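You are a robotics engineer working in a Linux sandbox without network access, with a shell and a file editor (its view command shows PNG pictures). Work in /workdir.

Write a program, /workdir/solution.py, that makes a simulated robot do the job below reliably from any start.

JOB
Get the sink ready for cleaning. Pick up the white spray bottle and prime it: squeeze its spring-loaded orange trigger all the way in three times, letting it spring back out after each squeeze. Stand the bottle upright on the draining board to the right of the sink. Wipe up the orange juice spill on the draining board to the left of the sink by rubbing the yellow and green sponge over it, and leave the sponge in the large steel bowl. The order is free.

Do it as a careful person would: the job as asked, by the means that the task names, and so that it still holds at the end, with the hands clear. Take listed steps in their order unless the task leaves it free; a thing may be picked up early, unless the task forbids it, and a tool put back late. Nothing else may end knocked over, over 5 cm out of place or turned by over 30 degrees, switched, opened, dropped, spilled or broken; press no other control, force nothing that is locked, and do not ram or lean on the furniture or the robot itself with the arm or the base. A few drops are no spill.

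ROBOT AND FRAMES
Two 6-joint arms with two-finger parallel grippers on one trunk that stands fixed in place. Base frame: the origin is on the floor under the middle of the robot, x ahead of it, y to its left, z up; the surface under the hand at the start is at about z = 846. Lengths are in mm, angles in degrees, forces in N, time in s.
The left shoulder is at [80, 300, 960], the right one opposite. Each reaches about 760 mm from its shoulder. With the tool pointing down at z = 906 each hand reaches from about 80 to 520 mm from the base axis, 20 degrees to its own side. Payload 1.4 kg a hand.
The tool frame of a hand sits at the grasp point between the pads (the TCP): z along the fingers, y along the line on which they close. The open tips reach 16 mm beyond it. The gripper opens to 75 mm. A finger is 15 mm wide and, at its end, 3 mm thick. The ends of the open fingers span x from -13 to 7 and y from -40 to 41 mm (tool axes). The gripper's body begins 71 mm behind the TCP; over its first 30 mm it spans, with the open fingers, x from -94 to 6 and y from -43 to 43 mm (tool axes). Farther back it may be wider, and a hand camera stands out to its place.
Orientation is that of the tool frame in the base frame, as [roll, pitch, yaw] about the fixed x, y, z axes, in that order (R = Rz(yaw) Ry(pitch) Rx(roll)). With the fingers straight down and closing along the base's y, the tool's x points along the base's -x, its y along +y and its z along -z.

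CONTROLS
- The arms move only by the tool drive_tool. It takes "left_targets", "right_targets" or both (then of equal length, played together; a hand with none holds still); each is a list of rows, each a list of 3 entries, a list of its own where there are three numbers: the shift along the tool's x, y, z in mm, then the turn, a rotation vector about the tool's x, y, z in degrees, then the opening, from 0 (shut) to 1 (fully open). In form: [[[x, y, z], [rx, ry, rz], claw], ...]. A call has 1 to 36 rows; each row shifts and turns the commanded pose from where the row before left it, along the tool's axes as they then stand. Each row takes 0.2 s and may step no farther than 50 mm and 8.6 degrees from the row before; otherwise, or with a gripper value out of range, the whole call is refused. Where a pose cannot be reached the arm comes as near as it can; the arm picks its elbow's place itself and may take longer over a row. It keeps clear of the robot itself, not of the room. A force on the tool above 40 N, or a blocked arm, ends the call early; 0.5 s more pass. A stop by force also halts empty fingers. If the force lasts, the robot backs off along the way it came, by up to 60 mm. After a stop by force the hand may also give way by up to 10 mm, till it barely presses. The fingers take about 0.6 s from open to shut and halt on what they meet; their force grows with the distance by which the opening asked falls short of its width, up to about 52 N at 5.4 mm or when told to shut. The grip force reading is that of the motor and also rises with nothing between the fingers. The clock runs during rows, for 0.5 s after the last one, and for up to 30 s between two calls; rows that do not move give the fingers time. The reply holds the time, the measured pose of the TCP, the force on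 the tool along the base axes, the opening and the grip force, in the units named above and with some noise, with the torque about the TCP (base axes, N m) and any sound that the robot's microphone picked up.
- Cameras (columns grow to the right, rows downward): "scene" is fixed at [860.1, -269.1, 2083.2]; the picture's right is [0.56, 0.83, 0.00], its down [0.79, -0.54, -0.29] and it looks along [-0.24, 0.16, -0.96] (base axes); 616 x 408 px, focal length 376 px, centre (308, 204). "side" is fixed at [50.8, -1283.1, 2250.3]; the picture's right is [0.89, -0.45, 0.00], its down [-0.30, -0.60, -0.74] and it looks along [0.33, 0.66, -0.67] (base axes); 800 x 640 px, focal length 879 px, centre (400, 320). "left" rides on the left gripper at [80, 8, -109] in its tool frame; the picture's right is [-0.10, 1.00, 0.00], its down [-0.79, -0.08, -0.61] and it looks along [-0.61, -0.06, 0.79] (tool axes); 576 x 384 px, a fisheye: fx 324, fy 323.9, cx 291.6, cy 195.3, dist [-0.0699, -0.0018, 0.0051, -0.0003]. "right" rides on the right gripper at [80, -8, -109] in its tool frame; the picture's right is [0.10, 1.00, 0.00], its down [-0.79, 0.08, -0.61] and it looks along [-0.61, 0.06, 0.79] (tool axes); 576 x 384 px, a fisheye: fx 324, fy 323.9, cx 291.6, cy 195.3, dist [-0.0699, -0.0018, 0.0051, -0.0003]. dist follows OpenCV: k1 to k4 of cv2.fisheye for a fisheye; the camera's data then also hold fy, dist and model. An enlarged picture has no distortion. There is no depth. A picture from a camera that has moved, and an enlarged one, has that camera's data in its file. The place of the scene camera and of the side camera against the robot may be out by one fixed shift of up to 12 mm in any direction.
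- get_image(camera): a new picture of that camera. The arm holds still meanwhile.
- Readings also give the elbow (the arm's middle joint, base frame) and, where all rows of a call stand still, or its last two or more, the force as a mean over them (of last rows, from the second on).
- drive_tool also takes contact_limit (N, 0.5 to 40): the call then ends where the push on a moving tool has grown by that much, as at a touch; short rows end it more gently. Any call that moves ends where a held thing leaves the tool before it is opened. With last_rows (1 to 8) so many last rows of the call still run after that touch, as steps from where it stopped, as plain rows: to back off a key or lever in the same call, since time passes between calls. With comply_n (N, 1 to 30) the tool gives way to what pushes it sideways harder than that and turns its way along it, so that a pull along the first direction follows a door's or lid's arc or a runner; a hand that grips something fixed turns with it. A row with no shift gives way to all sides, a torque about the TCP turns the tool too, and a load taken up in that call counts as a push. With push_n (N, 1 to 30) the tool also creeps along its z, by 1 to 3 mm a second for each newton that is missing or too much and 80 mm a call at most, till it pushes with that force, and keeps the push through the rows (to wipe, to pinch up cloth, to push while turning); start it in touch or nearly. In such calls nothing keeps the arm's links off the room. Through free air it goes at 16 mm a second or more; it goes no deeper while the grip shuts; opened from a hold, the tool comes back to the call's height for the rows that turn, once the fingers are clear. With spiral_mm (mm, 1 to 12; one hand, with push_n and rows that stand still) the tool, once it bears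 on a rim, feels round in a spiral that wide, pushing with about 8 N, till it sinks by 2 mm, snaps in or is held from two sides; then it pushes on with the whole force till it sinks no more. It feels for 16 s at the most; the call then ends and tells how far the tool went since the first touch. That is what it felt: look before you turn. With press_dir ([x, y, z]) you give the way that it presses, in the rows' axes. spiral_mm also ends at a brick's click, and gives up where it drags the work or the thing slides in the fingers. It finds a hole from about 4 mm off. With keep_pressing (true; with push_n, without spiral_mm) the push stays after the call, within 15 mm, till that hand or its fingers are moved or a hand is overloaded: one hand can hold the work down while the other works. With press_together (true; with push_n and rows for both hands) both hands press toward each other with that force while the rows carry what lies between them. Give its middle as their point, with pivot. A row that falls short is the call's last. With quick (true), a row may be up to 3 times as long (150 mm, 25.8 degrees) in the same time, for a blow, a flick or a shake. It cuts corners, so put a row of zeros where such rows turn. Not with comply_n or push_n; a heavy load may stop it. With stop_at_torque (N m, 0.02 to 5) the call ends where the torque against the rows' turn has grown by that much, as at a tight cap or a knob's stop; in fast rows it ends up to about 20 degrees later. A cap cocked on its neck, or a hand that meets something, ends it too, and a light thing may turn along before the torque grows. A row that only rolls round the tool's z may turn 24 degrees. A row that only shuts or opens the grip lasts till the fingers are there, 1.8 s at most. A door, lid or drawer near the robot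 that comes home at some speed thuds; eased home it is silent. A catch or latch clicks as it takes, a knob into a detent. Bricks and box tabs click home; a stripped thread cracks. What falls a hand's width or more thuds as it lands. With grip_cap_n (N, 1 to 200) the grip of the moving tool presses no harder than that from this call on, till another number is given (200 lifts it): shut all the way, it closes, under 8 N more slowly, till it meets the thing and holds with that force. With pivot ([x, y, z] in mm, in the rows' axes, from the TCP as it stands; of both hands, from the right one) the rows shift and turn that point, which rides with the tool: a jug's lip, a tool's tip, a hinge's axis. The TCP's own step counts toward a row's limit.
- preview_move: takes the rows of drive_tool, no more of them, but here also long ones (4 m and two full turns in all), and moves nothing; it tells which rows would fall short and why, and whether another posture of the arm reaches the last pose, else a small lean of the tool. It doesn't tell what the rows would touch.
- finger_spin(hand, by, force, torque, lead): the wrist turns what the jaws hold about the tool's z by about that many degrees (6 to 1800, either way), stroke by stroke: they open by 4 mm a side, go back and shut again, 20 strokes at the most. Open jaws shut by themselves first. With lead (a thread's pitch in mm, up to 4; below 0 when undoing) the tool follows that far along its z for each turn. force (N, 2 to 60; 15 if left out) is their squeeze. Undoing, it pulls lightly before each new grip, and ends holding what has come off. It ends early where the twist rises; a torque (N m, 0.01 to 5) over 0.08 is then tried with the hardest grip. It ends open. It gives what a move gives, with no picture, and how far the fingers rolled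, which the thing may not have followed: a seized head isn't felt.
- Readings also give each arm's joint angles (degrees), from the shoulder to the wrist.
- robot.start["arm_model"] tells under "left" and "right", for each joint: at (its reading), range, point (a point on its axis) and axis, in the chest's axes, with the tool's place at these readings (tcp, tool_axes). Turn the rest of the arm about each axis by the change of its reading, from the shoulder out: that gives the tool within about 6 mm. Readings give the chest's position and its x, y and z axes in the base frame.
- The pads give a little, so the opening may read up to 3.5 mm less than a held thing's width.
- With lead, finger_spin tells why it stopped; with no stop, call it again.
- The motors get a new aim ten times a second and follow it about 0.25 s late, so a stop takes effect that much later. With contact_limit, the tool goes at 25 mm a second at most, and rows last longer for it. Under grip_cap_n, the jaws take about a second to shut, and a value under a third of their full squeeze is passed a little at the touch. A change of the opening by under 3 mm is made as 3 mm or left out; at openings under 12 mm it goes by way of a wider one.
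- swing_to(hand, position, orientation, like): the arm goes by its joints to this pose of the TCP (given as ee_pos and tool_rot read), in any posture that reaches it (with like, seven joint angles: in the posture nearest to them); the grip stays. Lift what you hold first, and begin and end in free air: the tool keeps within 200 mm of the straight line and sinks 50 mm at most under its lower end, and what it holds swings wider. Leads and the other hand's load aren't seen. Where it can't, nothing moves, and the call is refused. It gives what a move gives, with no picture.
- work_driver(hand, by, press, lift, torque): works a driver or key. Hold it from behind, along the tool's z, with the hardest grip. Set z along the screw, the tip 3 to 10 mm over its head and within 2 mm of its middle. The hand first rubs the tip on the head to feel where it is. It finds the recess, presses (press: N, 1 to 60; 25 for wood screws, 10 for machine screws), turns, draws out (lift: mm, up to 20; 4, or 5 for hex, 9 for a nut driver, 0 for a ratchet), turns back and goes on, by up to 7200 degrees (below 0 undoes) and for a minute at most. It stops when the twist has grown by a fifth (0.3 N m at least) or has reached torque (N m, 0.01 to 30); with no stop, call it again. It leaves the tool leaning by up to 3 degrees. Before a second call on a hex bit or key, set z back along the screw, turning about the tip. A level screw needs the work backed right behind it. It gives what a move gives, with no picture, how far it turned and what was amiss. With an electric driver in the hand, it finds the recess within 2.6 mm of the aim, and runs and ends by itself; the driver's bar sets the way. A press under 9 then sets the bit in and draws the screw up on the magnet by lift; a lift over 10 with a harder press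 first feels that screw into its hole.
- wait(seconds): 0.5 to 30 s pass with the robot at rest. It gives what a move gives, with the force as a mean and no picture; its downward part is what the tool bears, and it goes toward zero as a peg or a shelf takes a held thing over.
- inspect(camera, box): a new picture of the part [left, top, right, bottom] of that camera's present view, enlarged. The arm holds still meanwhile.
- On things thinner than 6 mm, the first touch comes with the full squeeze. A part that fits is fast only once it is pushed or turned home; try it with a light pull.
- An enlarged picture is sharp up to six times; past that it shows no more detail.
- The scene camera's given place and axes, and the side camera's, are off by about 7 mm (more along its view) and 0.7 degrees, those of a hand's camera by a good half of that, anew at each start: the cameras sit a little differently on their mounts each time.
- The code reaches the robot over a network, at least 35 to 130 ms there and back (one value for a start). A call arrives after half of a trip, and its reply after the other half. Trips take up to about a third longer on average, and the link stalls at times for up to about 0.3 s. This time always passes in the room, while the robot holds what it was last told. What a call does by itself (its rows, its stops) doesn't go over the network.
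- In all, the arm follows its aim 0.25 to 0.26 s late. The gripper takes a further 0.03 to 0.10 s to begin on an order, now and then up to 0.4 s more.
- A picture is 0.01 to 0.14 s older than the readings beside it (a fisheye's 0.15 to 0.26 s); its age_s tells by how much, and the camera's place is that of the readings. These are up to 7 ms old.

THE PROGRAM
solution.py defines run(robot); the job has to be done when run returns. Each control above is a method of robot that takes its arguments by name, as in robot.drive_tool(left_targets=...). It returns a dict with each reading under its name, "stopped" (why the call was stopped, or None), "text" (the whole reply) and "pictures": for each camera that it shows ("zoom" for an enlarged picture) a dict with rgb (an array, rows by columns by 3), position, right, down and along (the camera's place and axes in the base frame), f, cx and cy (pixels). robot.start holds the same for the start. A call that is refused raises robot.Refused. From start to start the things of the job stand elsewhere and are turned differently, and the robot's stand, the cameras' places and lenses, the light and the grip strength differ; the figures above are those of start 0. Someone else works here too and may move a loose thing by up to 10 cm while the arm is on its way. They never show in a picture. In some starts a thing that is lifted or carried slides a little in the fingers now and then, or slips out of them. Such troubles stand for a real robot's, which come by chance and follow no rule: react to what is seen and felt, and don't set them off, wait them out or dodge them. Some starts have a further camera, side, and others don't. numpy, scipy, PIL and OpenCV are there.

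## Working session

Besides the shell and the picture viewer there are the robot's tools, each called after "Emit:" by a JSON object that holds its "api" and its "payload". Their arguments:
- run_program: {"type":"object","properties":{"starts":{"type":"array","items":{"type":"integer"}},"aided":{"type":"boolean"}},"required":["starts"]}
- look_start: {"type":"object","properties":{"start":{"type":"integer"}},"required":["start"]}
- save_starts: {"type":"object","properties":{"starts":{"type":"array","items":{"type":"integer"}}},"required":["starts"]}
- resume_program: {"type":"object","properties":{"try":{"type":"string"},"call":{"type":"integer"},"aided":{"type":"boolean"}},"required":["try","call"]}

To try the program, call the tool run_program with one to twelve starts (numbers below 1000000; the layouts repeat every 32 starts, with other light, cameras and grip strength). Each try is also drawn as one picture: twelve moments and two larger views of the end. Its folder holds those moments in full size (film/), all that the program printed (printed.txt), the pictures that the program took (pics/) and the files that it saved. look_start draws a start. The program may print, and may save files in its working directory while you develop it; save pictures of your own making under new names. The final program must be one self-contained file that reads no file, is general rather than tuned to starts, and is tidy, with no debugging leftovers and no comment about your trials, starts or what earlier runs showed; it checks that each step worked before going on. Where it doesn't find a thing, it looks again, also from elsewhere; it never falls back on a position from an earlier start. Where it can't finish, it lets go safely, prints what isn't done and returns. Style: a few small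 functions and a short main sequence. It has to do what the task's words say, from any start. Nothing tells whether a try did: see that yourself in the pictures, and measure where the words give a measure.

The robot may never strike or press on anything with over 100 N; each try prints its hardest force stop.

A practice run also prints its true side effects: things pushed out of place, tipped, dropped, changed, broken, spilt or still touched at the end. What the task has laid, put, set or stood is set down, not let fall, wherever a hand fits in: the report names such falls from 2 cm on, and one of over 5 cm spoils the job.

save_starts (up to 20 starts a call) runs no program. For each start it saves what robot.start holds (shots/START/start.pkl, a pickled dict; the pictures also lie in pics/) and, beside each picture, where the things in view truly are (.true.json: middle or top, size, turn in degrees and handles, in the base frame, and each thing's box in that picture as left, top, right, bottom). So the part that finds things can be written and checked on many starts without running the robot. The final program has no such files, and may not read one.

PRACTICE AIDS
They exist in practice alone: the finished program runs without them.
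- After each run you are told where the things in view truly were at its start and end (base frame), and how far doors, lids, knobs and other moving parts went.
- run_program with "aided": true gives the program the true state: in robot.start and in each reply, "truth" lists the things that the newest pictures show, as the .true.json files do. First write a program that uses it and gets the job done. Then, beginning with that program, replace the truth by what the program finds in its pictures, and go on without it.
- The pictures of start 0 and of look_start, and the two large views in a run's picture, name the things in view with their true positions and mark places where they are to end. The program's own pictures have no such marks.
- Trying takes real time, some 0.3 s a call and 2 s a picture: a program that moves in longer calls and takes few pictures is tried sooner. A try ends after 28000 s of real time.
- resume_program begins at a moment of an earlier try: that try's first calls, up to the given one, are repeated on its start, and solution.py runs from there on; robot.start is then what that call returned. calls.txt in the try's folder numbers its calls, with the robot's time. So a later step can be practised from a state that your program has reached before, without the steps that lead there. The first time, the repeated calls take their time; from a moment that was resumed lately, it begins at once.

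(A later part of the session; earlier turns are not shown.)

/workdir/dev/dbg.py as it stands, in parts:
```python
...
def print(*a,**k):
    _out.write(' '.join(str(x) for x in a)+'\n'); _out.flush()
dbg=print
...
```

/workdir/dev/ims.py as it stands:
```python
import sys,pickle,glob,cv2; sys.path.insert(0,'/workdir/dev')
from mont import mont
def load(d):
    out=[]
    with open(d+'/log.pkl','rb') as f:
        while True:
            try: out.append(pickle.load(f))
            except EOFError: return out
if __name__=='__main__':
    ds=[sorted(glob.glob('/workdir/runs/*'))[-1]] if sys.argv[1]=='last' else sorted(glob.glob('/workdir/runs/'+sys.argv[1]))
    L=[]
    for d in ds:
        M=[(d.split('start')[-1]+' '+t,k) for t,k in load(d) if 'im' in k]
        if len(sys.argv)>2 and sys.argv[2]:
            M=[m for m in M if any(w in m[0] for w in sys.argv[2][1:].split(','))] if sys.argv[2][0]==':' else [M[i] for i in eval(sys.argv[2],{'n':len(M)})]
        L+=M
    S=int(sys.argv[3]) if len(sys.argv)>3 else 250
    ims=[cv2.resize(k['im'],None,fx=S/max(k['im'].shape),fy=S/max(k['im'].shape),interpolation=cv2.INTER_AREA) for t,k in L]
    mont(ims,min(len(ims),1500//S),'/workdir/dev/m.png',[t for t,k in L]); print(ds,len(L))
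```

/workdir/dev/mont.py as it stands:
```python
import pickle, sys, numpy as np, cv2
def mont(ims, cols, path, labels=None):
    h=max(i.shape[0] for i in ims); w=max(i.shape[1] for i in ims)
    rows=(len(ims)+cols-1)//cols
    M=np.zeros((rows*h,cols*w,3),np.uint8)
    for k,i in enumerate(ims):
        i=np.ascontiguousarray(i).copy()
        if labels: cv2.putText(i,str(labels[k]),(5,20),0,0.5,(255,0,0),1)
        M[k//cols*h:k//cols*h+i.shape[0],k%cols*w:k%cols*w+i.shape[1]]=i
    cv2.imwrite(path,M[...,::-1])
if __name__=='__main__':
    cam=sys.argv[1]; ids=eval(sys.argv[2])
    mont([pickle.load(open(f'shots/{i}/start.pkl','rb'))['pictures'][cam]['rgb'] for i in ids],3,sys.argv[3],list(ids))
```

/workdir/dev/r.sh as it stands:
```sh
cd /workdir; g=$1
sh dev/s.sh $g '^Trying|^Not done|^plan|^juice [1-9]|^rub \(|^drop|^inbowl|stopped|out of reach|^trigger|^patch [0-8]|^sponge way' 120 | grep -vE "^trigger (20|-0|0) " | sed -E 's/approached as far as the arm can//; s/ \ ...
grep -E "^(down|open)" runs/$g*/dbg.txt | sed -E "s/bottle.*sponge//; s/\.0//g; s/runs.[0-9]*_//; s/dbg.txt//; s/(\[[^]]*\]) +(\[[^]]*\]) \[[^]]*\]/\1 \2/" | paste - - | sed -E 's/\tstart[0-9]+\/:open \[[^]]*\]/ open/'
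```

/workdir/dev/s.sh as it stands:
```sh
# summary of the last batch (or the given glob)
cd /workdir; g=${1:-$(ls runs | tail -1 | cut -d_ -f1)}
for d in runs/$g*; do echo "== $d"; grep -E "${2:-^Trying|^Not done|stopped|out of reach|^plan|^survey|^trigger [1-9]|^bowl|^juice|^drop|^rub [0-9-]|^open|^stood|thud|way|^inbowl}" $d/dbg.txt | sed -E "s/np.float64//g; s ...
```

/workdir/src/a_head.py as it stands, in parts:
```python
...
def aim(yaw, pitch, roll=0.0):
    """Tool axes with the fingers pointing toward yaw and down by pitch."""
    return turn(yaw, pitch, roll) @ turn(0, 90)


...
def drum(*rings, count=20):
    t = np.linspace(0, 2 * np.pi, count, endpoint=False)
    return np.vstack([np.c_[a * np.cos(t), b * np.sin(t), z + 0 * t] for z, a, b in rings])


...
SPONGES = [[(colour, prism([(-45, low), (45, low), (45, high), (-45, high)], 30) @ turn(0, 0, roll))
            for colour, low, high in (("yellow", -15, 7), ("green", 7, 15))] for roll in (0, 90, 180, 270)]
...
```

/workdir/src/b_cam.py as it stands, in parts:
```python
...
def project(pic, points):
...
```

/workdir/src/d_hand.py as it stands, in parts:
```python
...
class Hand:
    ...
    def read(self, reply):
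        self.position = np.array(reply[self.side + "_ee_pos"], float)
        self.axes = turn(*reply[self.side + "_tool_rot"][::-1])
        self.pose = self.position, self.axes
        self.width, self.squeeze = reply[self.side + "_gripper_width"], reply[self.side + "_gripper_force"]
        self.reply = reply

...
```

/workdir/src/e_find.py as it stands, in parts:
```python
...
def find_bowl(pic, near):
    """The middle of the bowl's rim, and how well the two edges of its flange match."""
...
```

Emit:
{"api": "run_program", "payload": {"starts": [27,18,39,17,22,23,24,28,30], "aided": true}}

```text
start 27: the program ran to its end; ended at 292 s after 168 calls; force stops 0; side effects: none; picture: runs/025_start27/film.png
truly, at the start (base frame, mm): spray bottle middle [708.0, 28.0, 832.0], turned -4.0 degrees; spray bottle trigger middle [671.0, 31.0, 922.0], turned to -0.0 degrees (shut 0.0, open 20.0); right draining board top [655.0, -335.0, 846.0], turned -90.0 degrees; sponge middle [449.0, 552.0, 863.0]; large steel bowl middle [725.0, 471.0, 919.0], turned -90.0 degrees; black cupboard door middle [371.0, 331.0, 473.0], turned to 0.0 degrees (shut 0.0, open 92.0); white cupboard door middle [371.0, -211.0, 473.0], turned to 0.0 degrees (shut 0.0, open 110.0)
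truly, at the end (base frame, mm): spray bottle middle [564.0, -324.0, 981.0], turned -180.0 degrees; spray bottle trigger middle [601.0, -324.0, 1072.0], turned to -0.0 degrees (shut 0.0, open 20.0); right draining board top [655.0, -335.0, 846.0], turned -90.0 degrees; sponge middle [787.0, 436.0, 876.0]; large steel bowl middle [725.0, 471.0, 919.0], turned -90.0 degrees; stop cock middle [253.0, 652.0, 1160.0], turned to 90.0 degrees (shut 0.0, open 90.0)
truly, parts that move: spray bottle trigger turns from 0 (shut) to 20 (open) degrees: -0 at the start, -0 to 20 on the way, -0 at the end; black cupboard door turns from 0 (shut) to 92 (open) degrees: 0 at the start, 0 to 0 on the way, 0 at the end; white cupboard door turns from 0 (shut) to 110 (open) degrees: 0 at the start, 0 to 0 on the way, 0 at the end; stop cock turns from 0 (shut) to 90 (open) degrees: 90 at the start, 90 to 90 on the way, 90 at the end; tap lever turns from 0 (shut) to 90 (open) degrees: 0 at the start, 0 to 0 on the way, 0 at the end; socket switch turns from -9 (shut) to 9 (open) degrees: -9 at the start, -9 to -9 on the way, -9 at the end

start 18: the program ran to its end; ended at 373 s after 219 calls; force stops 0; side effects: none; picture: runs/025_start18/film.png
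truly, at the start (base frame, mm): spray bottle middle [536.0, -34.0, 832.0], turned 6.0 degrees; spray bottle trigger middle [499.0, -38.0, 922.0], turned to -0.0 degrees (shut 0.0, open 20.0); right draining board top [605.0, -335.0, 846.0], turned -90.0 degrees; sponge middle [406.0, 461.0, 862.0]; large steel bowl middle [675.0, 471.0, 919.0], turned -90.0 degrees; black cupboard door middle [321.0, 331.0, 473.0], turned to 0.0 degrees (shut 0.0, open 92.0); white cupboard door middle [321.0, -211.0, 473.0], turned to 0.0 degrees (shut 0.0, open 110.0)
truly, at the end (base frame, mm): spray bottle middle [518.0, -322.0, 981.0], turned -180.0 degrees; spray bottle trigger middle [555.0, -322.0, 1072.0], turned to -0.0 degrees (shut 0.0, open 20.0); right draining board top [605.0, -335.0, 846.0], turned -90.0 degrees; sponge middle [720.0, 432.0, 873.0]; large steel bowl middle [675.0, 471.0, 919.0], turned -90.0 degrees; stop cock middle [203.0, 652.0, 1160.0], turned to 90.0 degrees (shut 0.0, open 90.0)
truly, parts that move: spray bottle trigger turns from 0 (shut) to 20 (open) degrees: -0 at the start, -0 to 20 on the way, -0 at the end; black cupboard door turns from 0 (shut) to 92 (open) degrees: 0 at the start, 0 to 0 on the way, 0 at the end; white cupboard door turns from 0 (shut) to 110 (open) degrees: 0 at the start, 0 to 0 on the way, 0 at the end; stop cock turns from 0 (shut) to 90 (open) degrees: 90 at the start, 90 to 90 on the way, 90 at the end; tap lever turns from 0 (shut) to 90 (open) degrees: 0 at the start, 0 to 0 on the way, 0 at the end

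start 39: the program ran to its end; ended at 613 s after 340 calls; force stops 0; side effects: none; picture: runs/025_start39/film.png
truly, at the start (base frame, mm): spray bottle middle [639.0, 94.0, 832.0], turned -21.0 degrees; spray bottle trigger middle [604.0, 107.0, 922.0], turned to -0.0 degrees (shut 0.0, open 20.0); right draining board top [605.0, -335.0, 846.0], turned -90.0 degrees; sponge middle [397.0, 567.0, 864.0]; large steel bowl middle [675.0, 471.0, 919.0], turned -90.0 degrees; black cupboard door middle [321.0, 331.0, 473.0], turned to 0.0 degrees (shut 0.0, open 92.0); white cupboard door middle [321.0, -211.0, 473.0], turned to 0.0 degrees (shut 0.0, open 110.0)
truly, at the end (base frame, mm): spray bottle middle [524.0, -304.0, 981.0], turned 179.0 degrees; spray bottle trigger middle [561.0, -305.0, 1072.0], turned to -0.0 degrees (shut 0.0, open 20.0); right draining board top [605.0, -335.0, 846.0], turned -90.0 degrees; sponge middle [720.0, 424.0, 874.0]; large steel bowl middle [675.0, 471.0, 919.0], turned -90.0 degrees; stop cock middle [203.0, 652.0, 1160.0], turned to 90.0 degrees (shut 0.0, open 90.0)
truly, parts that move: spray bottle trigger turns from 0 (shut) to 20 (open) degrees: -0 at the start, -0 to 20 on the way, -0 at the end; black cupboard door turns from 0 (shut) to 92 (open) degrees: 0 at the start, 0 to 0 on the way, 0 at the end; white cupboard door turns from 0 (shut) to 110 (open) degrees: 0 at the start, 0 to 0 on the way, 0 at the end; stop cock turns from 0 (shut) to 90 (open) degrees: 90 at the start, 90 to 90 on the way, 90 at the end; tap lever turns from 0 (shut) to 90 (open) degrees: 0 at the start, 0 to 0 on the way, 0 at the end

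start 17: the program ran to its end; ended at 271 s after 164 calls; force stops 0; side effects: none; picture: runs/025_start17/film.png
truly, at the start (base frame, mm): spray bottle middle [522.0, 44.0, 832.0], turned 104.0 degrees; spray bottle trigger middle [530.0, 8.0, 922.0], turned to -0.0 degrees (shut 0.0, open 20.0); right draining board top [605.0, -335.0, 846.0], turned -90.0 degrees; sponge middle [389.0, 485.0, 862.0]; large steel bowl middle [675.0, 471.0, 919.0], turned -90.0 degrees; black cupboard door middle [321.0, 331.0, 473.0], turned to 0.0 degrees (shut 0.0, open 92.0); white cupboard door middle [321.0, -211.0, 473.0], turned to 0.0 degrees (shut 0.0, open 110.0)
truly, at the end (base frame, mm): spray bottle middle [524.0, -324.0, 981.0], turned -179.0 degrees; spray bottle trigger middle [560.0, -324.0, 1072.0], turned to -0.0 degrees (shut 0.0, open 20.0); right draining board top [605.0, -335.0, 846.0], turned -90.0 degrees; sponge middle [718.0, 427.0, 873.0]; large steel bowl middle [675.0, 471.0, 919.0], turned -90.0 degrees; stop cock middle [203.0, 652.0, 1160.0], turned to 90.0 degrees (shut 0.0, open 90.0)
truly, parts that move: spray bottle trigger turns from 0 (shut) to 20 (open) degrees: -0 at the start, -0 to 20 on the way, -0 at the end; black cupboard door turns from 0 (shut) to 92 (open) degrees: 0 at the start, 0 to 0 on the way, 0 at the end; white cupboard door turns from 0 (shut) to 110 (open) degrees: 0 at the start, 0 to 0 on the way, 0 at the end; stop cock turns from 0 (shut) to 90 (open) degrees: 90 at the start, 90 to 90 on the way, 90 at the end; tap lever turns from 0 (shut) to 90 (open) degrees: 0 at the start, 0 to 0 on the way, 0 at the end

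start 22: the program ran to its end; ended at 533 s after 313 calls; force stops 0; side effects: none; picture: runs/025_start22/film.png
truly, at the start (base frame, mm): spray bottle middle [568.0, -7.0, 832.0], turned 143.0 degrees; spray bottle trigger middle [597.0, -29.0, 922.0], turned to -0.0 degrees (shut 0.0, open 20.0); right draining board top [605.0, -335.0, 846.0], turned -90.0 degrees; sponge middle [405.0, 515.0, 863.0]; large steel bowl middle [675.0, 471.0, 919.0], turned -90.0 degrees; black cupboard door middle [321.0, 331.0, 473.0], turned to 0.0 degrees (shut 0.0, open 92.0); white cupboard door middle [321.0, -211.0, 473.0], turned to 0.0 degrees (shut 0.0, open 110.0)
truly, at the end (base frame, mm): spray bottle middle [509.0, -332.0, 981.0], turned 179.0 degrees; spray bottle trigger middle [546.0, -332.0, 1072.0], turned to -0.0 degrees (shut 0.0, open 20.0); right draining board top [605.0, -335.0, 846.0], turned -90.0 degrees; sponge middle [728.0, 475.0, 871.0]; large steel bowl middle [675.0, 471.0, 919.0], turned -90.0 degrees
truly, parts that move: spray bottle trigger turns from 0 (shut) to 20 (open) degrees: -0 at the start, -0 to 20 on the way, -0 at the end; black cupboard door turns from 0 (shut) to 92 (open) degrees: 0 at the start, 0 to 0 on the way, 0 at the end; white cupboard door turns from 0 (shut) to 110 (open) degrees: 0 at the start, 0 to 0 on the way, 0 at the end; stop cock turns from 0 (shut) to 90 (open) degrees: 90 at the start, 90 to 90 on the way, 90 at the end; tap lever turns from 0 (shut) to 90 (open) degrees: 0 at the start, 0 to 0 on the way, 0 at the end

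start 23: the program ran to its end; ended at 222 s after 133 calls; force stops 0; side effects: none; picture: runs/025_start23/film.png
truly, at the start (base frame, mm): spray bottle middle [564.0, 7.0, 832.0], turned -120.0 degrees; spray bottle trigger middle [582.0, 39.0, 922.0], turned to -0.0 degrees (shut 0.0, open 20.0); right draining board top [605.0, -335.0, 846.0], turned -90.0 degrees; sponge middle [400.0, 509.0, 863.0]; large steel bowl middle [675.0, 471.0, 919.0], turned -90.0 degrees; black cupboard door middle [321.0, 331.0, 473.0], turned to 0.0 degrees (shut 0.0, open 92.0); white cupboard door middle [321.0, -211.0, 473.0], turned to 0.0 degrees (shut 0.0, open 110.0)
truly, at the end (base frame, mm): spray bottle middle [507.0, -325.0, 981.0], turned 179.0 degrees; spray bottle trigger middle [544.0, -325.0, 1072.0], turned to -0.0 degrees (shut 0.0, open 20.0); right draining board top [605.0, -335.0, 846.0], turned -90.0 degrees; sponge middle [720.0, 442.0, 871.0]; large steel bowl middle [675.0, 471.0, 919.0], turned -90.0 degrees; stop cock middle [203.0, 652.0, 1160.0], turned to 90.0 degrees (shut 0.0, open 90.0)
truly, parts that move: spray bottle trigger turns from 0 (shut) to 20 (open) degrees: -0 at the start, -0 to 20 on the way, -0 at the end; black cupboard door turns from 0 (shut) to 92 (open) degrees: 0 at the start, 0 to 0 on the way, 0 at the end; white cupboard door turns from 0 (shut) to 110 (open) degrees: 0 at the start, 0 to 0 on the way, 0 at the end; stop cock turns from 0 (shut) to 90 (open) degrees: 90 at the start, 90 to 90 on the way, 90 at the end; tap lever turns from 0 (shut) to 90 (open) degrees: 0 at the start, 0 to 0 on the way, 0 at the end

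start 24: the program ran to its end; ended at 228 s after 137 calls; force stops 0; side effects: none; picture: runs/025_start24/film.png
truly, at the start (base frame, mm): spray bottle middle [516.0, 32.0, 832.0], turned -132.0 degrees; spray bottle trigger middle [540.0, 59.0, 922.0], turned to -0.0 degrees (shut 0.0, open 20.0); right draining board top [605.0, -335.0, 846.0], turned -90.0 degrees; sponge middle [406.0, 549.0, 863.0]; large steel bowl middle [675.0, 471.0, 919.0], turned -90.0 degrees; black cupboard door middle [321.0, 331.0, 473.0], turned to 0.0 degrees (shut 0.0, open 92.0); white cupboard door middle [321.0, -211.0, 473.0], turned to 0.0 degrees (shut 0.0, open 110.0)
truly, at the end (base frame, mm): spray bottle middle [518.0, -336.0, 981.0], turned -179.0 degrees; spray bottle trigger middle [554.0, -336.0, 1072.0], turned to -0.0 degrees (shut 0.0, open 20.0); right draining board top [605.0, -335.0, 846.0], turned -90.0 degrees; sponge middle [727.0, 479.0, 871.0]; large steel bowl middle [675.0, 471.0, 919.0], turned -90.0 degrees
truly, parts that move: spray bottle trigger turns from 0 (shut) to 20 (open) degrees: -0 at the start, -0 to 20 on the way, -0 at the end; black cupboard door turns from 0 (shut) to 92 (open) degrees: 0 at the start, 0 to 0 on the way, 0 at the end; white cupboard door turns from 0 (shut) to 110 (open) degrees: 0 at the start, 0 to 0 on the way, 0 at the end; stop cock turns from 0 (shut) to 90 (open) degrees: 90 at the start, 90 to 90 on the way, 90 at the end; tap lever turns from 0 (shut) to 90 (open) degrees: 0 at the start, 0 to 0 on the way, 0 at the end

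start 28: the program ran to its end; ended at 558 s after 348 calls; force stops 0; side effects: none; picture: runs/025_start28/film.png
truly, at the start (base frame, mm): spray bottle middle [514.0, 108.0, 832.0], turned -122.0 degrees; spray bottle trigger middle [534.0, 139.0, 922.0], turned to -0.0 degrees (shut 0.0, open 20.0); right draining board top [605.0, -335.0, 846.0], turned -90.0 degrees; sponge middle [398.0, 551.0, 863.0]; large steel bowl middle [675.0, 471.0, 919.0], turned -90.0 degrees; black cupboard door middle [321.0, 331.0, 473.0], turned to 0.0 degrees (shut 0.0, open 92.0); white cupboard door middle [321.0, -211.0, 473.0], turned to 0.0 degrees (shut 0.0, open 110.0)
truly, at the end (base frame, mm): spray bottle middle [532.0, -337.0, 981.0], turned -179.0 degrees; spray bottle trigger middle [569.0, -336.0, 1072.0], turned to -0.0 degrees (shut 0.0, open 20.0); right draining board top [605.0, -335.0, 846.0], turned -90.0 degrees; sponge middle [416.0, 553.0, 879.0]; large steel bowl middle [675.0, 471.0, 919.0], turned -90.0 degrees; stop cock middle [203.0, 652.0, 1160.0], turned to 90.0 degrees (shut 0.0, open 90.0)
truly, parts that move: spray bottle trigger turns from 0 (shut) to 20 (open) degrees: -0 at the start, -0 to 20 on the way, -0 at the end; black cupboard door turns from 0 (shut) to 92 (open) degrees: 0 at the start, 0 to 0 on the way, 0 at the end; white cupboard door turns from 0 (shut) to 110 (open) degrees: 0 at the start, 0 to 0 on the way, 0 at the end; stop cock turns from 0 (shut) to 90 (open) degrees: 90 at the start, 90 to 90 on the way, 90 at the end; tap lever turns from 0 (shut) to 90 (open) degrees: 0 at the start, 0 to 0 on the way, 0 at the end

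start 30: the program ran to its end; ended at 217 s after 133 calls; force stops 0; side effects: none; picture: runs/025_start30/film.png
truly, at the start (base frame, mm): spray bottle middle [589.0, -129.0, 832.0], turned 152.0 degrees; spray bottle trigger middle [622.0, -146.0, 922.0], turned to -0.0 degrees (shut 0.0, open 20.0); right draining board top [605.0, -435.0, 846.0], turned -90.0 degrees; sponge middle [394.0, 422.0, 863.0]; large steel bowl middle [675.0, 371.0, 919.0], turned -90.0 degrees; black cupboard door middle [321.0, 231.0, 473.0], turned to 0.0 degrees (shut 0.0, open 92.0); white cupboard door middle [321.0, -311.0, 473.0], turned to 0.0 degrees (shut 0.0, open 110.0); stop cock middle [203.0, 552.0, 1160.0], turned to 90.0 degrees (shut 0.0, open 90.0)
truly, at the end (base frame, mm): spray bottle middle [508.0, -406.0, 981.0], turned 180.0 degrees; spray bottle trigger middle [545.0, -407.0, 1072.0], turned to -0.0 degrees (shut 0.0, open 20.0); right draining board top [605.0, -435.0, 846.0], turned -90.0 degrees; sponge middle [735.0, 358.0, 872.0]; large steel bowl middle [675.0, 371.0, 919.0], turned -90.0 degrees; stop cock middle [203.0, 552.0, 1160.0], turned to 90.0 degrees (shut 0.0, open 90.0)
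truly, parts that move: spray bottle trigger turns from 0 (shut) to 20 (open) degrees: -0 at the start, -0 to 20 on the way, -0 at the end; black cupboard door turns from 0 (shut) to 92 (open) degrees: 0 at the start, 0 to 0 on the way, 0 at the end; white cupboard door turns from 0 (shut) to 110 (open) degrees: 0 at the start, 0 to 0 on the way, 0 at the end; stop cock turns from 0 (shut) to 90 (open) degrees: 90 at the start, 90 to 90 on the way, 90 at the end; tap lever turns from 0 (shut) to 90 (open) degrees: 0 at the start, 0 to 0 on the way, 0 at the end
```

```bash
cd /workdir; cat > dev/pp.py <<'E'
import glob,re,sys,numpy as np
np.set_printoptions(precision=0,suppress=True)
for d in sorted(glob.glob('runs/'+sys.argv[1]+'*')):
    L=open(d+'/dbg.txt').read().split('\n')
    for i,l in enumerate(L):
        if l.startswith('trigger -0.0 7'):
            s=[x for x in L[:i] if x.startswith('sight')][-1]; p=[x for x in L[:i] if x.startswith('plan')][-1]
            a=np.array(eval(re.search(r'truth (\[.*?\])',s)[1])); b=np.array(eval(re.search(r"'centre': (\[.*?\])",l)[1]))
            N=[x for x in L[i+1:] if x.startswith('trigger')][:3]; c=np.array(eval(re.search(r"'centre': (\[.*?\])",N[0])[1]))
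            R=np.array([[.81,.59,0],[.59,-.81,0],[0,0,1]])
            print(d[5:],p[11:19],'approach',R@(b-a),'squeeze',R@(c-b),[n[8:17] for n in N],re.search(r'score \d+',s)[0])
E
sh dev/r.sh 025; python3 dev/pp.py 025
```

```text
runs/025_start17|plan left (0, 35) 24 27.5|plan left (0, 35) 24 28.2|plan right (0, 40) 36 61.7|plan right (0, 40) 36 60.8|sponge way 106 54 -14 -6 26|juice 1440|juice 3560|rub (20, 25) 16.3|patch 84|drop 25.7 (-30, 45, 40, 26, (0.7))|inbowl 9020|
runs/025_start18|plan left (180, 30) 84 30.8|plan left (180, 30) 84 28.6|plan right (0, 35) 36 24.7|plan right (0, 40) 36 25.6|Trying again: the bottle is not where it was.|plan right (0, 35) 36 42.5|plan right (0, 35) 36 42.7|sponge way 37 54 -14 0 30|juice 3012|juice 3556|rub (0, 20) 19.1|drop 25.7 (-30, 45, 40, 26, (0.7))|inbowl 7852|
runs/025_start22|plan right (22, 30) 36 24.7|plan right (22, 30) 36 25.9|sponge way -13 54 -14 0 50|juice 1932|juice 4492|rub (0, 20) -17.1|Trying again: there is no room to rub over the juice.|sponge way -13 54 -14 0 49|juice 2052|juice 4556|rub (0, 20) -17.0|Trying again: there is no room to rub over the juice.|sponge way -13 54 -14 0 48|juice 1988|juice 4460|rub (20, 25) 15.2|juice 60|rub (50, 65) 14.6|juice 68|rub (50, 55) 14.2|juice 156|rub (50, 65) 14.6|juice 24|rub (50, 60) 14.7|patch 36|Trying again: the bowl has been moved.|sponge way -11 54 -14 0 41|juice 48|rub (50, 70) 16.0|juice 92|rub (50, 70) 14.4|drop 32 (0, 45, 60, 26, (5.3))|inbowl 8704|
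runs/025_start23|plan right (0, 35) 36 30.7|plan right (0, 40) 36 25.0|sponge way 40 54 -14 0 18|juice 1804|juice 3972|rub (20, 40) 16.2|drop 32.5 (-30, 45, 40, 26, (0.7))|inbowl 8924|
runs/025_start24|plan right (0, 40) 36 63.0|plan right (0, 40) 36 61.5|sponge way -3 54 -14 0 25|juice 4116|juice 3616|rub (10, 40) 14.4|drop 32 (0, 45, 60, 26, (5.3))|inbowl 9220|
runs/025_start27|plan left (180, 8) 108 11.5|plan left (180, 8) 108 27.6|plan right (-22, 22) 36 10.3|plan right (-22, 30) 36 11.3|sponge way 66 54 -14 0 19|juice 1752|juice 3944|rub (10, 35) 16.0|drop 38.6 (-30, 30, 60, 26, (0.0))|inbowl 8152|
runs/025_start28|plan right (0, 40) 36 30.4|plan right (0, 35) 36 20.6|sponge way 22 54 -14 0 32|juice 3360|juice 3680|rub (10, 40) 15.8|patch 30|Trying again: the bowl has been moved.|sponge way 22 54 -14 0 30|Trying again: the bowl has been moved.|sponge way 20 54 -14 0 27|Trying again: the bowl has been moved.|sponge way 21 54 -14 0 18|Trying again: the bowl has been moved.|sponge way 21 54 -14 0 21|patch 1|Trying again: the bowl has been moved.|sponge way 21 54 -14 0 22|Trying again: the bowl has been moved.|sponge way 21 54 -14 0 23|Trying again: the bowl has been moved.|Not done: leaving the sponge in the bowl.|
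runs/025_start30|plan right (0, 40) 36 21.5|plan right (0, 40) 36 18.8|sponge way 34 54 -14 0 34|juice 828|juice 3828|rub (10, 20) 17.4|drop 26.7 (-10, 45, -60, 26, (0.0))|inbowl 7572|
runs/025_start39|plan left (180, 35) 84 25.7|plan left (180, 35) 84 33.8| l t82.6 ['left hand out of reach, : row 2 (row 2: joint 4 at its end (1 is at the shoul|plan right (0, 40) 36 29.8|plan right (0, 40) 36 19.4|Trying again: the bottle is not where it was.|plan right (0, 35) 36 40.8|plan right (0, 35) 36 47.7|Trying again: the bottle is not where it was.|plan right (0, 40) 36 48.6|plan right (0, 40) 36 55.3|Trying again: the bottle is not where it was.|plan right (0, 30) 36 34.0|plan right (0, 30) 36 40.5|sponge way 97 54 -14 0 38|juice 2192|juice 2948|rub (0, 20) 15.9|drop 32.5 (-30, 45, 40, 26, (0.7))|inbowl 8364|
start17/:down [700.7 442.3 893.6] [719, 423, 877] bowl [[675, 471, 919], 0] open [721, 428, 873] bowl [[675, 471, 919], 0]
start18/:down [700.3 432.6 899.2] [718, 420, 893] bowl [[675, 471, 919], 0] open [720, 432, 873] bowl [[675, 471, 919], 0]
start22/:down [711.6 464.7 888.8] [726, 462, 880] bowl [[675, 471, 919], 0] open [728, 475, 871] bowl [[675, 471, 919], 0]
start23/:down [696.8 454.2 898.5] [720, 440, 873] bowl [[675, 471, 919], 0] open [720, 442, 871] bowl [[675, 471, 919], 0]
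start24/:down [708.  473.6 896.6] [728, 469, 877] bowl [[675, 471, 919], 0] open [727, 479, 871] bowl [[675, 471, 919], 0]
start27/:down [768.1 443.7 902.7] [787, 428, 884] bowl [[725, 471, 919], 0] open [789, 438, 877] bowl [[725, 471, 919], 0]
start30/:down [717.8 358.3 891.3] [734, 362, 876] bowl [[675, 371, 919], 0] open [735, 358, 872] bowl [[675, 371, 919], 0]
start39/:down [700.9 422.8 892.5] [715, 416, 885] bowl [[675, 471, 919], 0] open [720, 424, 874] bowl [[675, 471, 919], 0]
025_start17 (0, 40)  approach [-0.  4.  0.] squeeze [3. 2. 2.] ['20.0 50.0', '20.0 51.5', '20.0 51.8'] score 826
025_start18 (0, 35)  approach [0. 5. 0.] squeeze [2. 1. 1.] ['20.0 54.0', '20.0 53.4', '20.0 53.2'] score 385
025_start22 (22, 30) approach [-1.  1.  0.] squeeze [2. 1. 1.] ['20.0 53.0', '20.0 52.8', '20.0 52.8'] score 800
025_start23 (0, 40)  approach [0. 0. 0.] squeeze [2. 1. 0.] ['20.0 53.8', '20.0 53.8', '20.0 53.8'] score 1000
025_start24 (0, 40)  approach [-1.  6.  0.] squeeze [ 1. -0.  0.] ['20.0 51.6', '20.0 51.5', '20.0 51.5'] score 789
025_start27 (-22, 30 approach [-1.  4.  0.] squeeze [2. 1. 2.] ['20.0 52.4', '20.0 51.7', '20.0 51.7'] score 881
025_start28 (0, 35)  approach [-0.  2.  0.] squeeze [2. 0. 1.] ['20.0 51.5', '20.0 51.2', '20.0 51.2'] score 960
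025_start30 (0, 40)  approach [-3.  9.  0.] squeeze [2. 2. 1.] ['20.0 51.6', '20.0 51.6', '20.0 51.6'] score 762
025_start39 (0, 30)  approach [-4. 37. -1.] squeeze [3. 2. 2.] ['20.0 51.8', '20.0 51.8', '20.0 51.7'] score 437
```

```bash
cd /workdir; grep -hE "^patch" runs/02[0-5]*/dbg.txt | awk '{printf "%s ",$2}'; echo; python3 - <<'E'
import glob,cv2,numpy as np,sys
sys.path.insert(0,'dev')
from mont import mont
ims=[];T=[]
for s,n in((28,7),(22,8)):
    for f in sorted(glob.glob(f'runs/025_start{s}/pics/*_scene.png'))[1:n]:
        ims.append(cv2.resize(cv2.imread(f)[20:300,260:560,::-1],None,fx=.8,fy=.8)); T.append(f'{s} '+f[-13:-10])
mont(ims,6,'dev/m.png',T)
E
```

```text
64 99 99 99 99 99 97 99 99 99 99 17 96 99 99 93 99 98 99 99 99 99 99 84 99 36 99 99 99 99 30 -2 -17 -8 1 -9 -6 99 99 
```

View /workdir/dev/m.png

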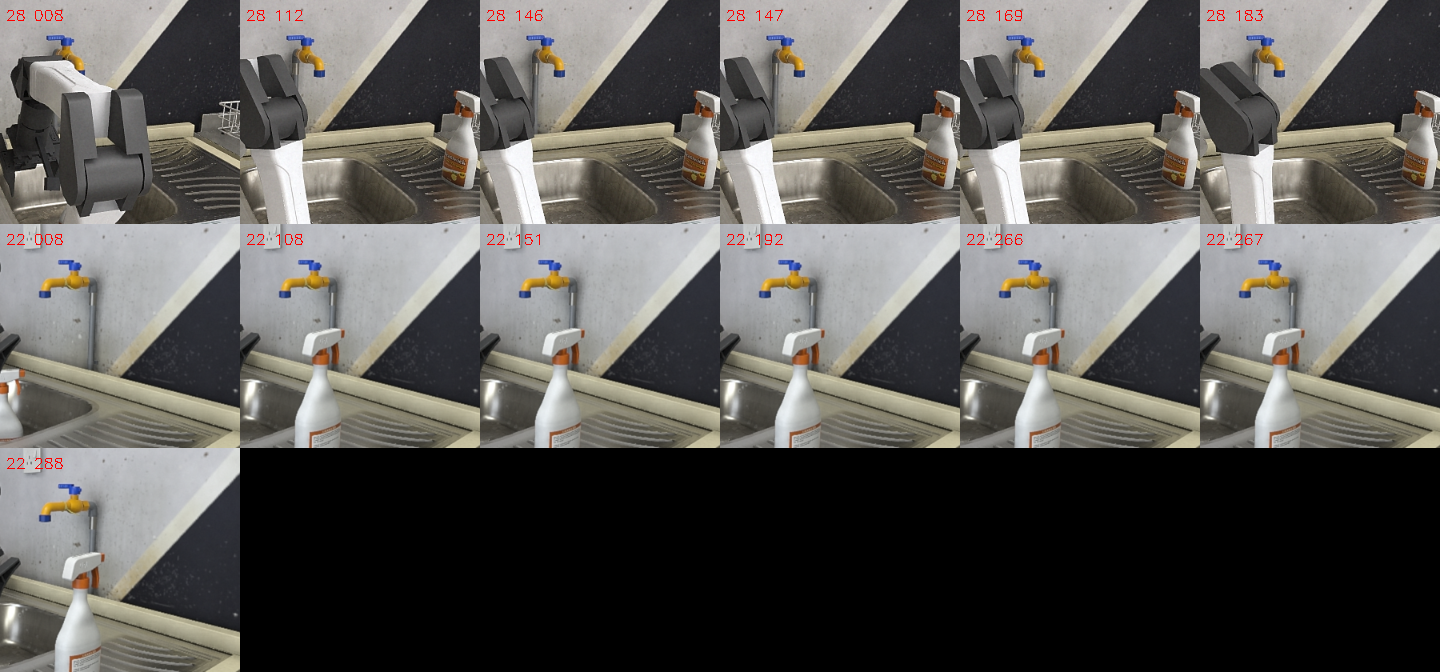

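```bash
cd /workdir; cat > dev/tb2.py <<'E'
import sys,glob,re; sys.path.insert(0,'/workdir/dev')
exec(''.join(open(f).read() for f in sorted(glob.glob('src/[a-f]_*.py'))))
from ims import load
from mont import mont
from multiprocessing import Pool
cv2.setNumThreads(1)
np.set_printoptions(precision=1,suppress=True,linewidth=170)
def job(d):
    k=[k for t,k in load(d) if t=='bowl'][1]; pic=dict(k['pic']); B=k['B']
    # tool pose from the camera's axes
    C=np.array([[-0.10,1,0],[-0.79,-0.08,-0.61],[-0.61,-0.06,0.79]]); axes=np.array([pic['right'],pic['down'],pic['along']]).T@C; pos=pic['position']-axes@[80,8,-109]
    part=(1.08*np.vstack([c for _,c in SPONGES[0]])-[-14,0,9])@aim(0,54)
    pic['seen']=pic['seen'].copy(); cv2.fillConvexPoly(pic['seen'],cv2.convexHull(np.int32(project(pic,pos+part@axes.T))),0)
    f,s=find_bowl(pic,B[:3]+[30,-20,0]); f0,s0=find_bowl(k['pic'],B[:3]+[30,-20,0])
    im=pic['rgb'].copy(); im[pic['seen']<.5]//=3; ring=drum((0,203,203),count=60); ring[:,2]+=ring[:,:2]@f[3:]
    for u,v in project(pic,ring+f[:3]): cv2.circle(im,(int(u),int(v)),2,(255,0,255),-1)
    return d[5:],(f-B)[:3],round(s,2),(f0-B)[:3],round(s0,2),cv2.resize(im[::-1,::-1],None,fx=.5,fy=.5)
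if __name__=='__main__':
    with Pool(2) as p: R=p.map(job,sorted(glob.glob('runs/02[125]*')))
    for r in R: print(*r[:5])
    mont([r[5] for r in R[::3]][:10],5,'dev/m.png',[r[0] for r in R[::3]][:10])
E
time python3 dev/tb2.py
```

```text
021_start11 [0.6 0.7 3.7] 0.36 [-0.   0.   0.1] 0.5
021_start21 [-57.9 -27.2  29.5] 0.35 [-1.  -0.3  0.5] 0.57
021_start27 [-1.8 -0.7  1.3] 0.34 [ 0.  -0.  -0.1] 0.53
021_start29 [-1.7 -0.9  2.2] 0.37 [ 0.1 -0.1  0. ] 0.57
021_start3 [-3.8 -1.8  1.6] 0.33 [ 0.1 -0.1 -0.1] 0.5
021_start9 [-2.9 -1.4  2. ] 0.34 [ 0.3  0.  -0.2] 0.54
022_start14 [-3.4 -0.1  4.1] 0.33 [-0.  -0.1  0. ] 0.51
022_start15 [0.  0.6 4.2] 0.37 [-0.1  0.   0. ] 0.56
022_start17 [-3.4 -0.7  5.1] 0.33 [ 0.1  0.1 -0. ] 0.53
022_start18 [-2.3 -0.2  4.9] 0.36 [ 0.1 -0.  -0.1] 0.52
022_start19 [ 0.2 -0.1  0.6] 0.39 [-0.1 -0.1 -0. ] 0.55
022_start20 [-48.5 -23.4  19. ] 0.31 [ 1.2  0.5 -0.5] 0.52
022_start25 [-31.5 -17.1  24.3] 0.32 [ 0.3 -0.2 -0.2] 0.51
022_start34 [-1.  -0.5  0.6] 0.35 [-0.5 -0.1  0.2] 0.53
022_start39 [-1.2 -0.7  1.6] 0.36 [-0.1 -0.1 -0. ] 0.5
022_start41 [-0.6 -0.4  0.4] 0.38 [ 0.3  0.  -0.2] 0.55
025_start17 [-43.4 -20.9  20.4] 0.33 [-0.3  0.   0.2] 0.52
025_start18 [-0.9  0.2  3.2] 0.36 [ 0.   0.1 -0. ] 0.52
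025_start22 [-2.  -0.3  3.3] 0.35 [ 0.1  0.1 -0. ] 0.53
025_start23 [-58.4 -30.7  32. ] 0.33 [ 0.1  0.1 -0. ] 0.55
025_start24 [-3.5 -1.7  3. ] 0.35 [-0.1  0.   0. ] 0.51
025_start27 [-14.4  -6.4  12.4] 0.34 [ 0.1  0.1 -0. ] 0.54
025_start28 [-4.3 -2.9  3.3] 0.36 [-0.1 -0.1  0. ] 0.55
025_start30 [ 0.8 -0.1  0.8] 0.34 [-0.1 -0.1  0. ] 0.54
025_start39 [-2.1 -0.6  3.1] 0.35 [-0.2 -0.   0.2] 0.47
real	2m51.749s
user	5m2.245s
sys	0m16.766s
```

View /workdir/dev/m.png

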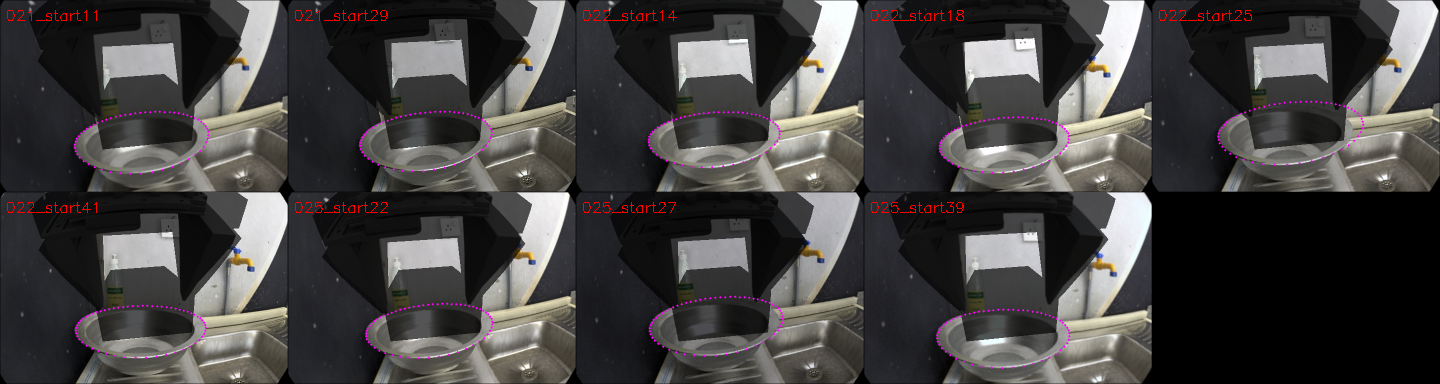

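```bash
cd /workdir; grep -E "^juice [1-9]|^sink|^sponge left|^gripped|^lens" runs/025_start22/dbg.txt | cut -c1-150 | head -24;  python3 - <<'E'
import sys; sys.path.insert(0,'dev')
from ims import load
from mont import mont
import cv2, numpy as np
L=[k for t,k in load('runs/025_start22') if t=='juice']
ims=[];T=[]
for i in (0,1,6,7,8,9):
    ims+= [cv2.resize(L[i]['pic']['rgb'][::-1,::-1],(372,248)),L[i]['im'][:248]]; T+=[str(i),str(i)]
mont([np.ascontiguousarray(x) for x in ims],4,'dev/m.png',T)
E
```

```text
lens left [-3.   4.5 -1.5] 0.86
lens right [-2.1 -1.5  2. ] 0.73
sink [586.   46.  846.7] [605.0, -335.0, 846.0] lens [-2.3 -3.2 -3.9] [-0.2 -2.1  2.5]
sponge left score 5501 [403.5 505.2 870.6] yaw 166.2 in tool [-26.6  22.1 133.3] truth [405.0, 515.0, 863.0] None None
sponge left score 4792 [402.2 511.9 871.9] yaw 166.1 in tool [ 8.1  4.4 88.5] truth [405.0, 515.0, 863.0] None None
sponge left score 4254 [404.  512.3 869.9] yaw 165.7 in tool [-8.7  1.4 50.4] truth [405.0, 515.0, 863.0] None None
gripped [391.1 515.3 878.9] bottle [[509.0, -332.0, 981.0], 179.0, 0] sponge [405.0, 513.0, 863.0] [850.0, 850.0, 850.0, 850.0] bowl [[675.0, 471.0, 9
juice 1932 mm2 [386.  342.  846.7] [442.  396.  846.7]
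juice 4492 mm2 [400.  258.  846.7] [578.  396.  846.7]
sponge left score 5391 [403.5 504.2 871.1] yaw 166.8 in tool [-26.1  22.  134.8] truth [405.0, 514.0, 863.0] None None
sponge left score 4749 [402.6 511.3 872.4] yaw 167.0 in tool [ 8.4  5.  89.6] truth [405.0, 514.0, 863.0] None None
sponge left score 4300 [404.1 511.4 870. ] yaw 166.5 in tool [-4.4  0.2 51.9] truth [405.0, 514.0, 863.0] None None
gripped [392.3 514.6 877.8] bottle [[509.0, -332.0, 981.0], 179.0, 0] sponge [406.0, 513.0, 863.0] [850.0, 850.0, 850.0, 850.0] bowl [[675.0, 471.0, 9
juice 2052 mm2 [386.  340.  846.7] [444.  398.  846.7]
juice 4556 mm2 [400.  256.  846.7] [574.  398.  846.7]
sponge left score 5428 [406.3 502.6 870.4] yaw 166.9 in tool [-29.7  21.7 130.1] truth [408.0, 512.0, 863.0] None None
sponge left score 4710 [404.8 509.4 871.8] yaw 167.1 in tool [ 5.5  4.5 84. ] truth [408.0, 512.0, 863.0] None None
sponge left score 4254 [406.4 509.3 869.7] yaw 166.7 in tool [-6.2  0.1 50.8] truth [408.0, 512.0, 863.0] None None
gripped [393.4 511.3 879.1] bottle [[509.0, -332.0, 981.0], 179.0, 0] sponge [408.0, 510.0, 863.0] [850.0, 850.0, 850.0, 850.0] bowl [[675.0, 471.0, 9
juice 1988 mm2 [386.  340.  846.7] [442.  396.  846.7]
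juice 4460 mm2 [400.  302.  846.7] [472.  396.  846.7]
juice 60 mm2 [574.  256.  846.7] [580.  264.  846.7]
juice 68 mm2 [562.  256.  846.7] [574.  260.  846.7]
juice 156 mm2 [552.  256.  846.7] [580.  264.  846.7]
```

View /workdir/dev/m.png

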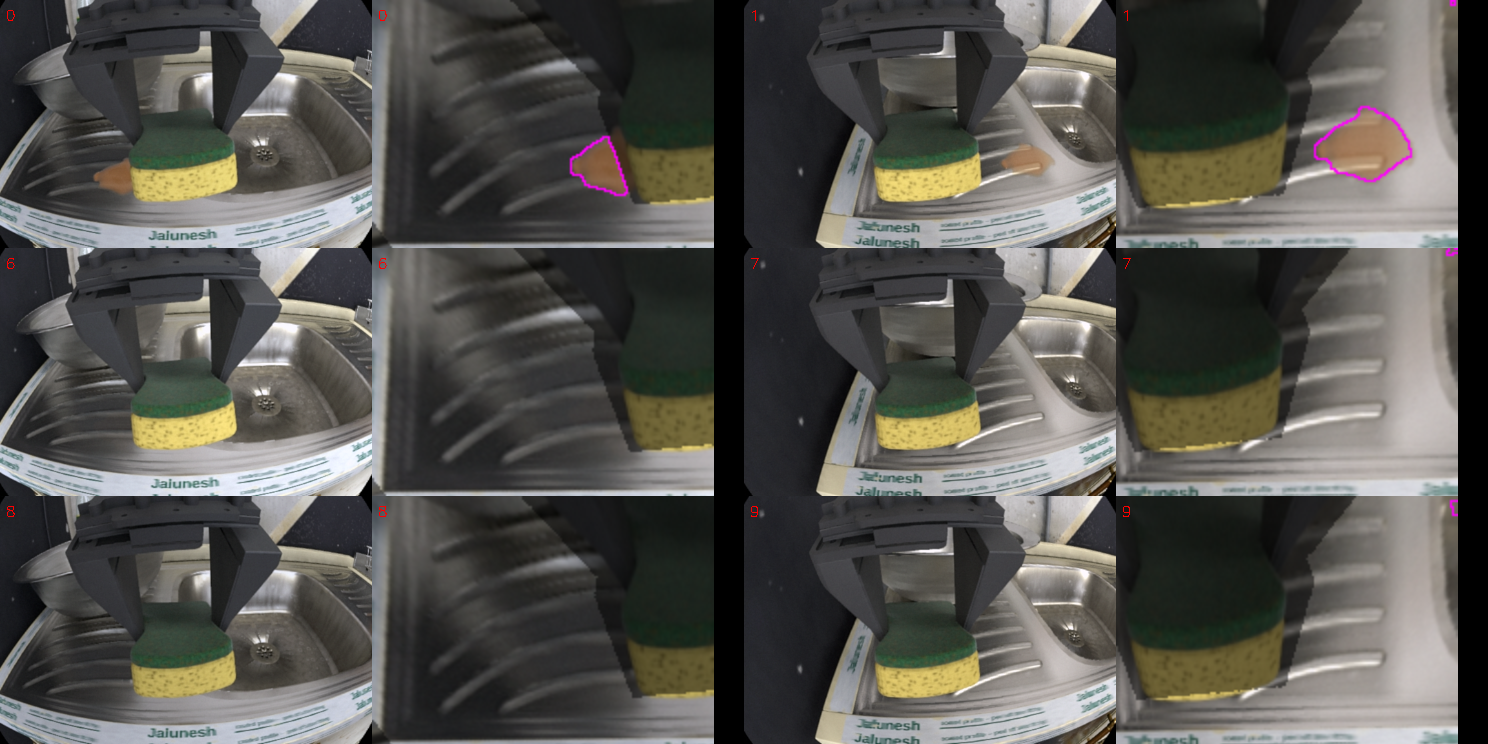

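```bash
cd /workdir; for s in 18 39; do grep -E "^sight left|^Trying|^lifted" runs/025_start$s/dbg.txt | tail -n +5 | cut -c1-110; done; python3 - <<'E'
import sys; sys.path.insert(0,'dev')
from ims import load
from mont import mont
import cv2, numpy as np
ims=[];T=[]
for s,a,b in ((18,9,12),(39,9,12),(39,16,19),(39,-3,None)):
    L=[k for t,k in load(f'runs/025_start{s}') if t=='sight'][a:b]
    for k in L: ims.append(cv2.resize(k['im'],(248,248))); T.append(f"{s} {k['score']:.0f}")
mont(ims,6,'dev/m.png',T)
E
```

```text
lifted [ 492.9  -51.6 1021.3] bottle [[484.0, -58.0, 899.0], -144.0, 3] sponge [406.0, 461.0, 862.0] [876.0, 8
sight left score 1279 [493.9 -63.6 976.1] yaw 35.8 in tool [  1.7 -24.1 124.3] truth [483.0, -58.0, 899.0] -14
sight left score 874 [494.2 -63.7 979.7] yaw 36.1 in tool [-20.9 -15.6  55.8] truth [482.0, -58.0, 899.0] -144
sight left score 316 [504.  -79.2 996.7] yaw 38.8 in tool [-38.9 -13.1  40.8] truth [482.0, -57.0, 899.0] -144
Trying again: the bottle is not where it was.
lifted [ 492.   -51.8 1017.2] bottle [[478.0, -58.0, 897.0], -143.0, 2] sponge [406.0, 461.0, 862.0] [876.0, 8
sight left score 1170 [488.1 -66.9 975.6] yaw 35.7 in tool [ -4.  -27.4 122.9] truth [478.0, -58.0, 897.0] -14
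sight left score 858 [487.9 -64.8 978.5] yaw 34.7 in tool [-23.5 -14.5  53.4] truth [479.0, -58.0, 898.0] -143
sight left score 385 [489.8 -67.9 983.5] yaw 37.7 in tool [-25.2 -15.5  29. ] truth [479.0, -58.0, 899.0] -144
lifted [ 490.4  -43.3 1021.1] bottle [[479.0, -53.0, 892.0], -146.0, 5] sponge [397.0, 567.0, 864.0] [875.0, 8
sight left score 1146 [502.5 -69.8 973.9] yaw 34.2 in tool [  5.7 -20.2 143.4] truth [479.0, -53.0, 892.0] -14
sight left score 1002 [496.1 -70.8 976.8] yaw 32.9 in tool [-20.9 -21.2  54.6] truth [479.0, -52.0, 892.0] -14
sight left score 520 [503.4 -84.9 990.3] yaw 39.9 in tool [-34.  -15.8  39.4] truth [478.0, -52.0, 892.0] -146
Trying again: the bottle is not where it was.
lifted [ 488.4  -45.6 1020.9] bottle [[482.0, -47.0, 892.0], -145.0, 4] sponge [397.0, 567.0, 864.0] [875.0, 8
sight left score 1129 [500.6 -66.2 973.7] yaw 36.9 in tool [ -1.4 -14.6 134.6] truth [483.0, -47.0, 892.0] -14
sight left score 931 [497.4 -70.3 979.7] yaw 34.0 in tool [-26.9 -19.9  56.3] truth [483.0, -47.0, 893.0] -145
sight left score 466 [506.  -84.7 994.1] yaw 40.2 in tool [-33.4 -15.   40.7] truth [483.0, -47.0, 894.0] -145
Trying again: the bottle is not where it was.
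lifted [ 486.6  -43.4 1019.5] bottle [[475.0, -49.0, 891.0], -146.0, 3] sponge [397.0, 567.0, 864.0] [875.0, 8
sight left score 1132 [493.4 -67.6 972.2] yaw 36.1 in tool [ -2.5 -21.9 136.4] truth [476.0, -49.0, 892.0] -14
sight left score 889 [491.  -72.5 979.3] yaw 34.4 in tool [-29.2 -19.9  57.5] truth [476.0, -49.0, 892.0] -146
sight left score 362 [500.7 -87.9 994.4] yaw 41.2 in tool [-33.7 -13.7  43. ] truth [477.0, -49.0, 893.0] -146
Trying again: the bottle is not where it was.
lifted [ 491.2  -43.4 1020.9] bottle [[477.0, -51.0, 890.0], -145.0, 3] sponge [397.0, 567.0, 864.0] [875.0, 8
sight left score 1087 [494.7 -74.2 972. ] yaw 35.2 in tool [ -0.5 -30.6 138.3] truth [476.0, -52.0, 890.0] -14
sight left score 742 [490.2 -75.1 977.1] yaw 34.7 in tool [-27.3 -20.4  52.7] truth [476.0, -52.0, 890.0] -145
sight left score 437 [498.7 -88.  989.5] yaw 40.5 in tool [-32.2 -14.1  39.4] truth [477.0, -52.0, 891.0] -145
```

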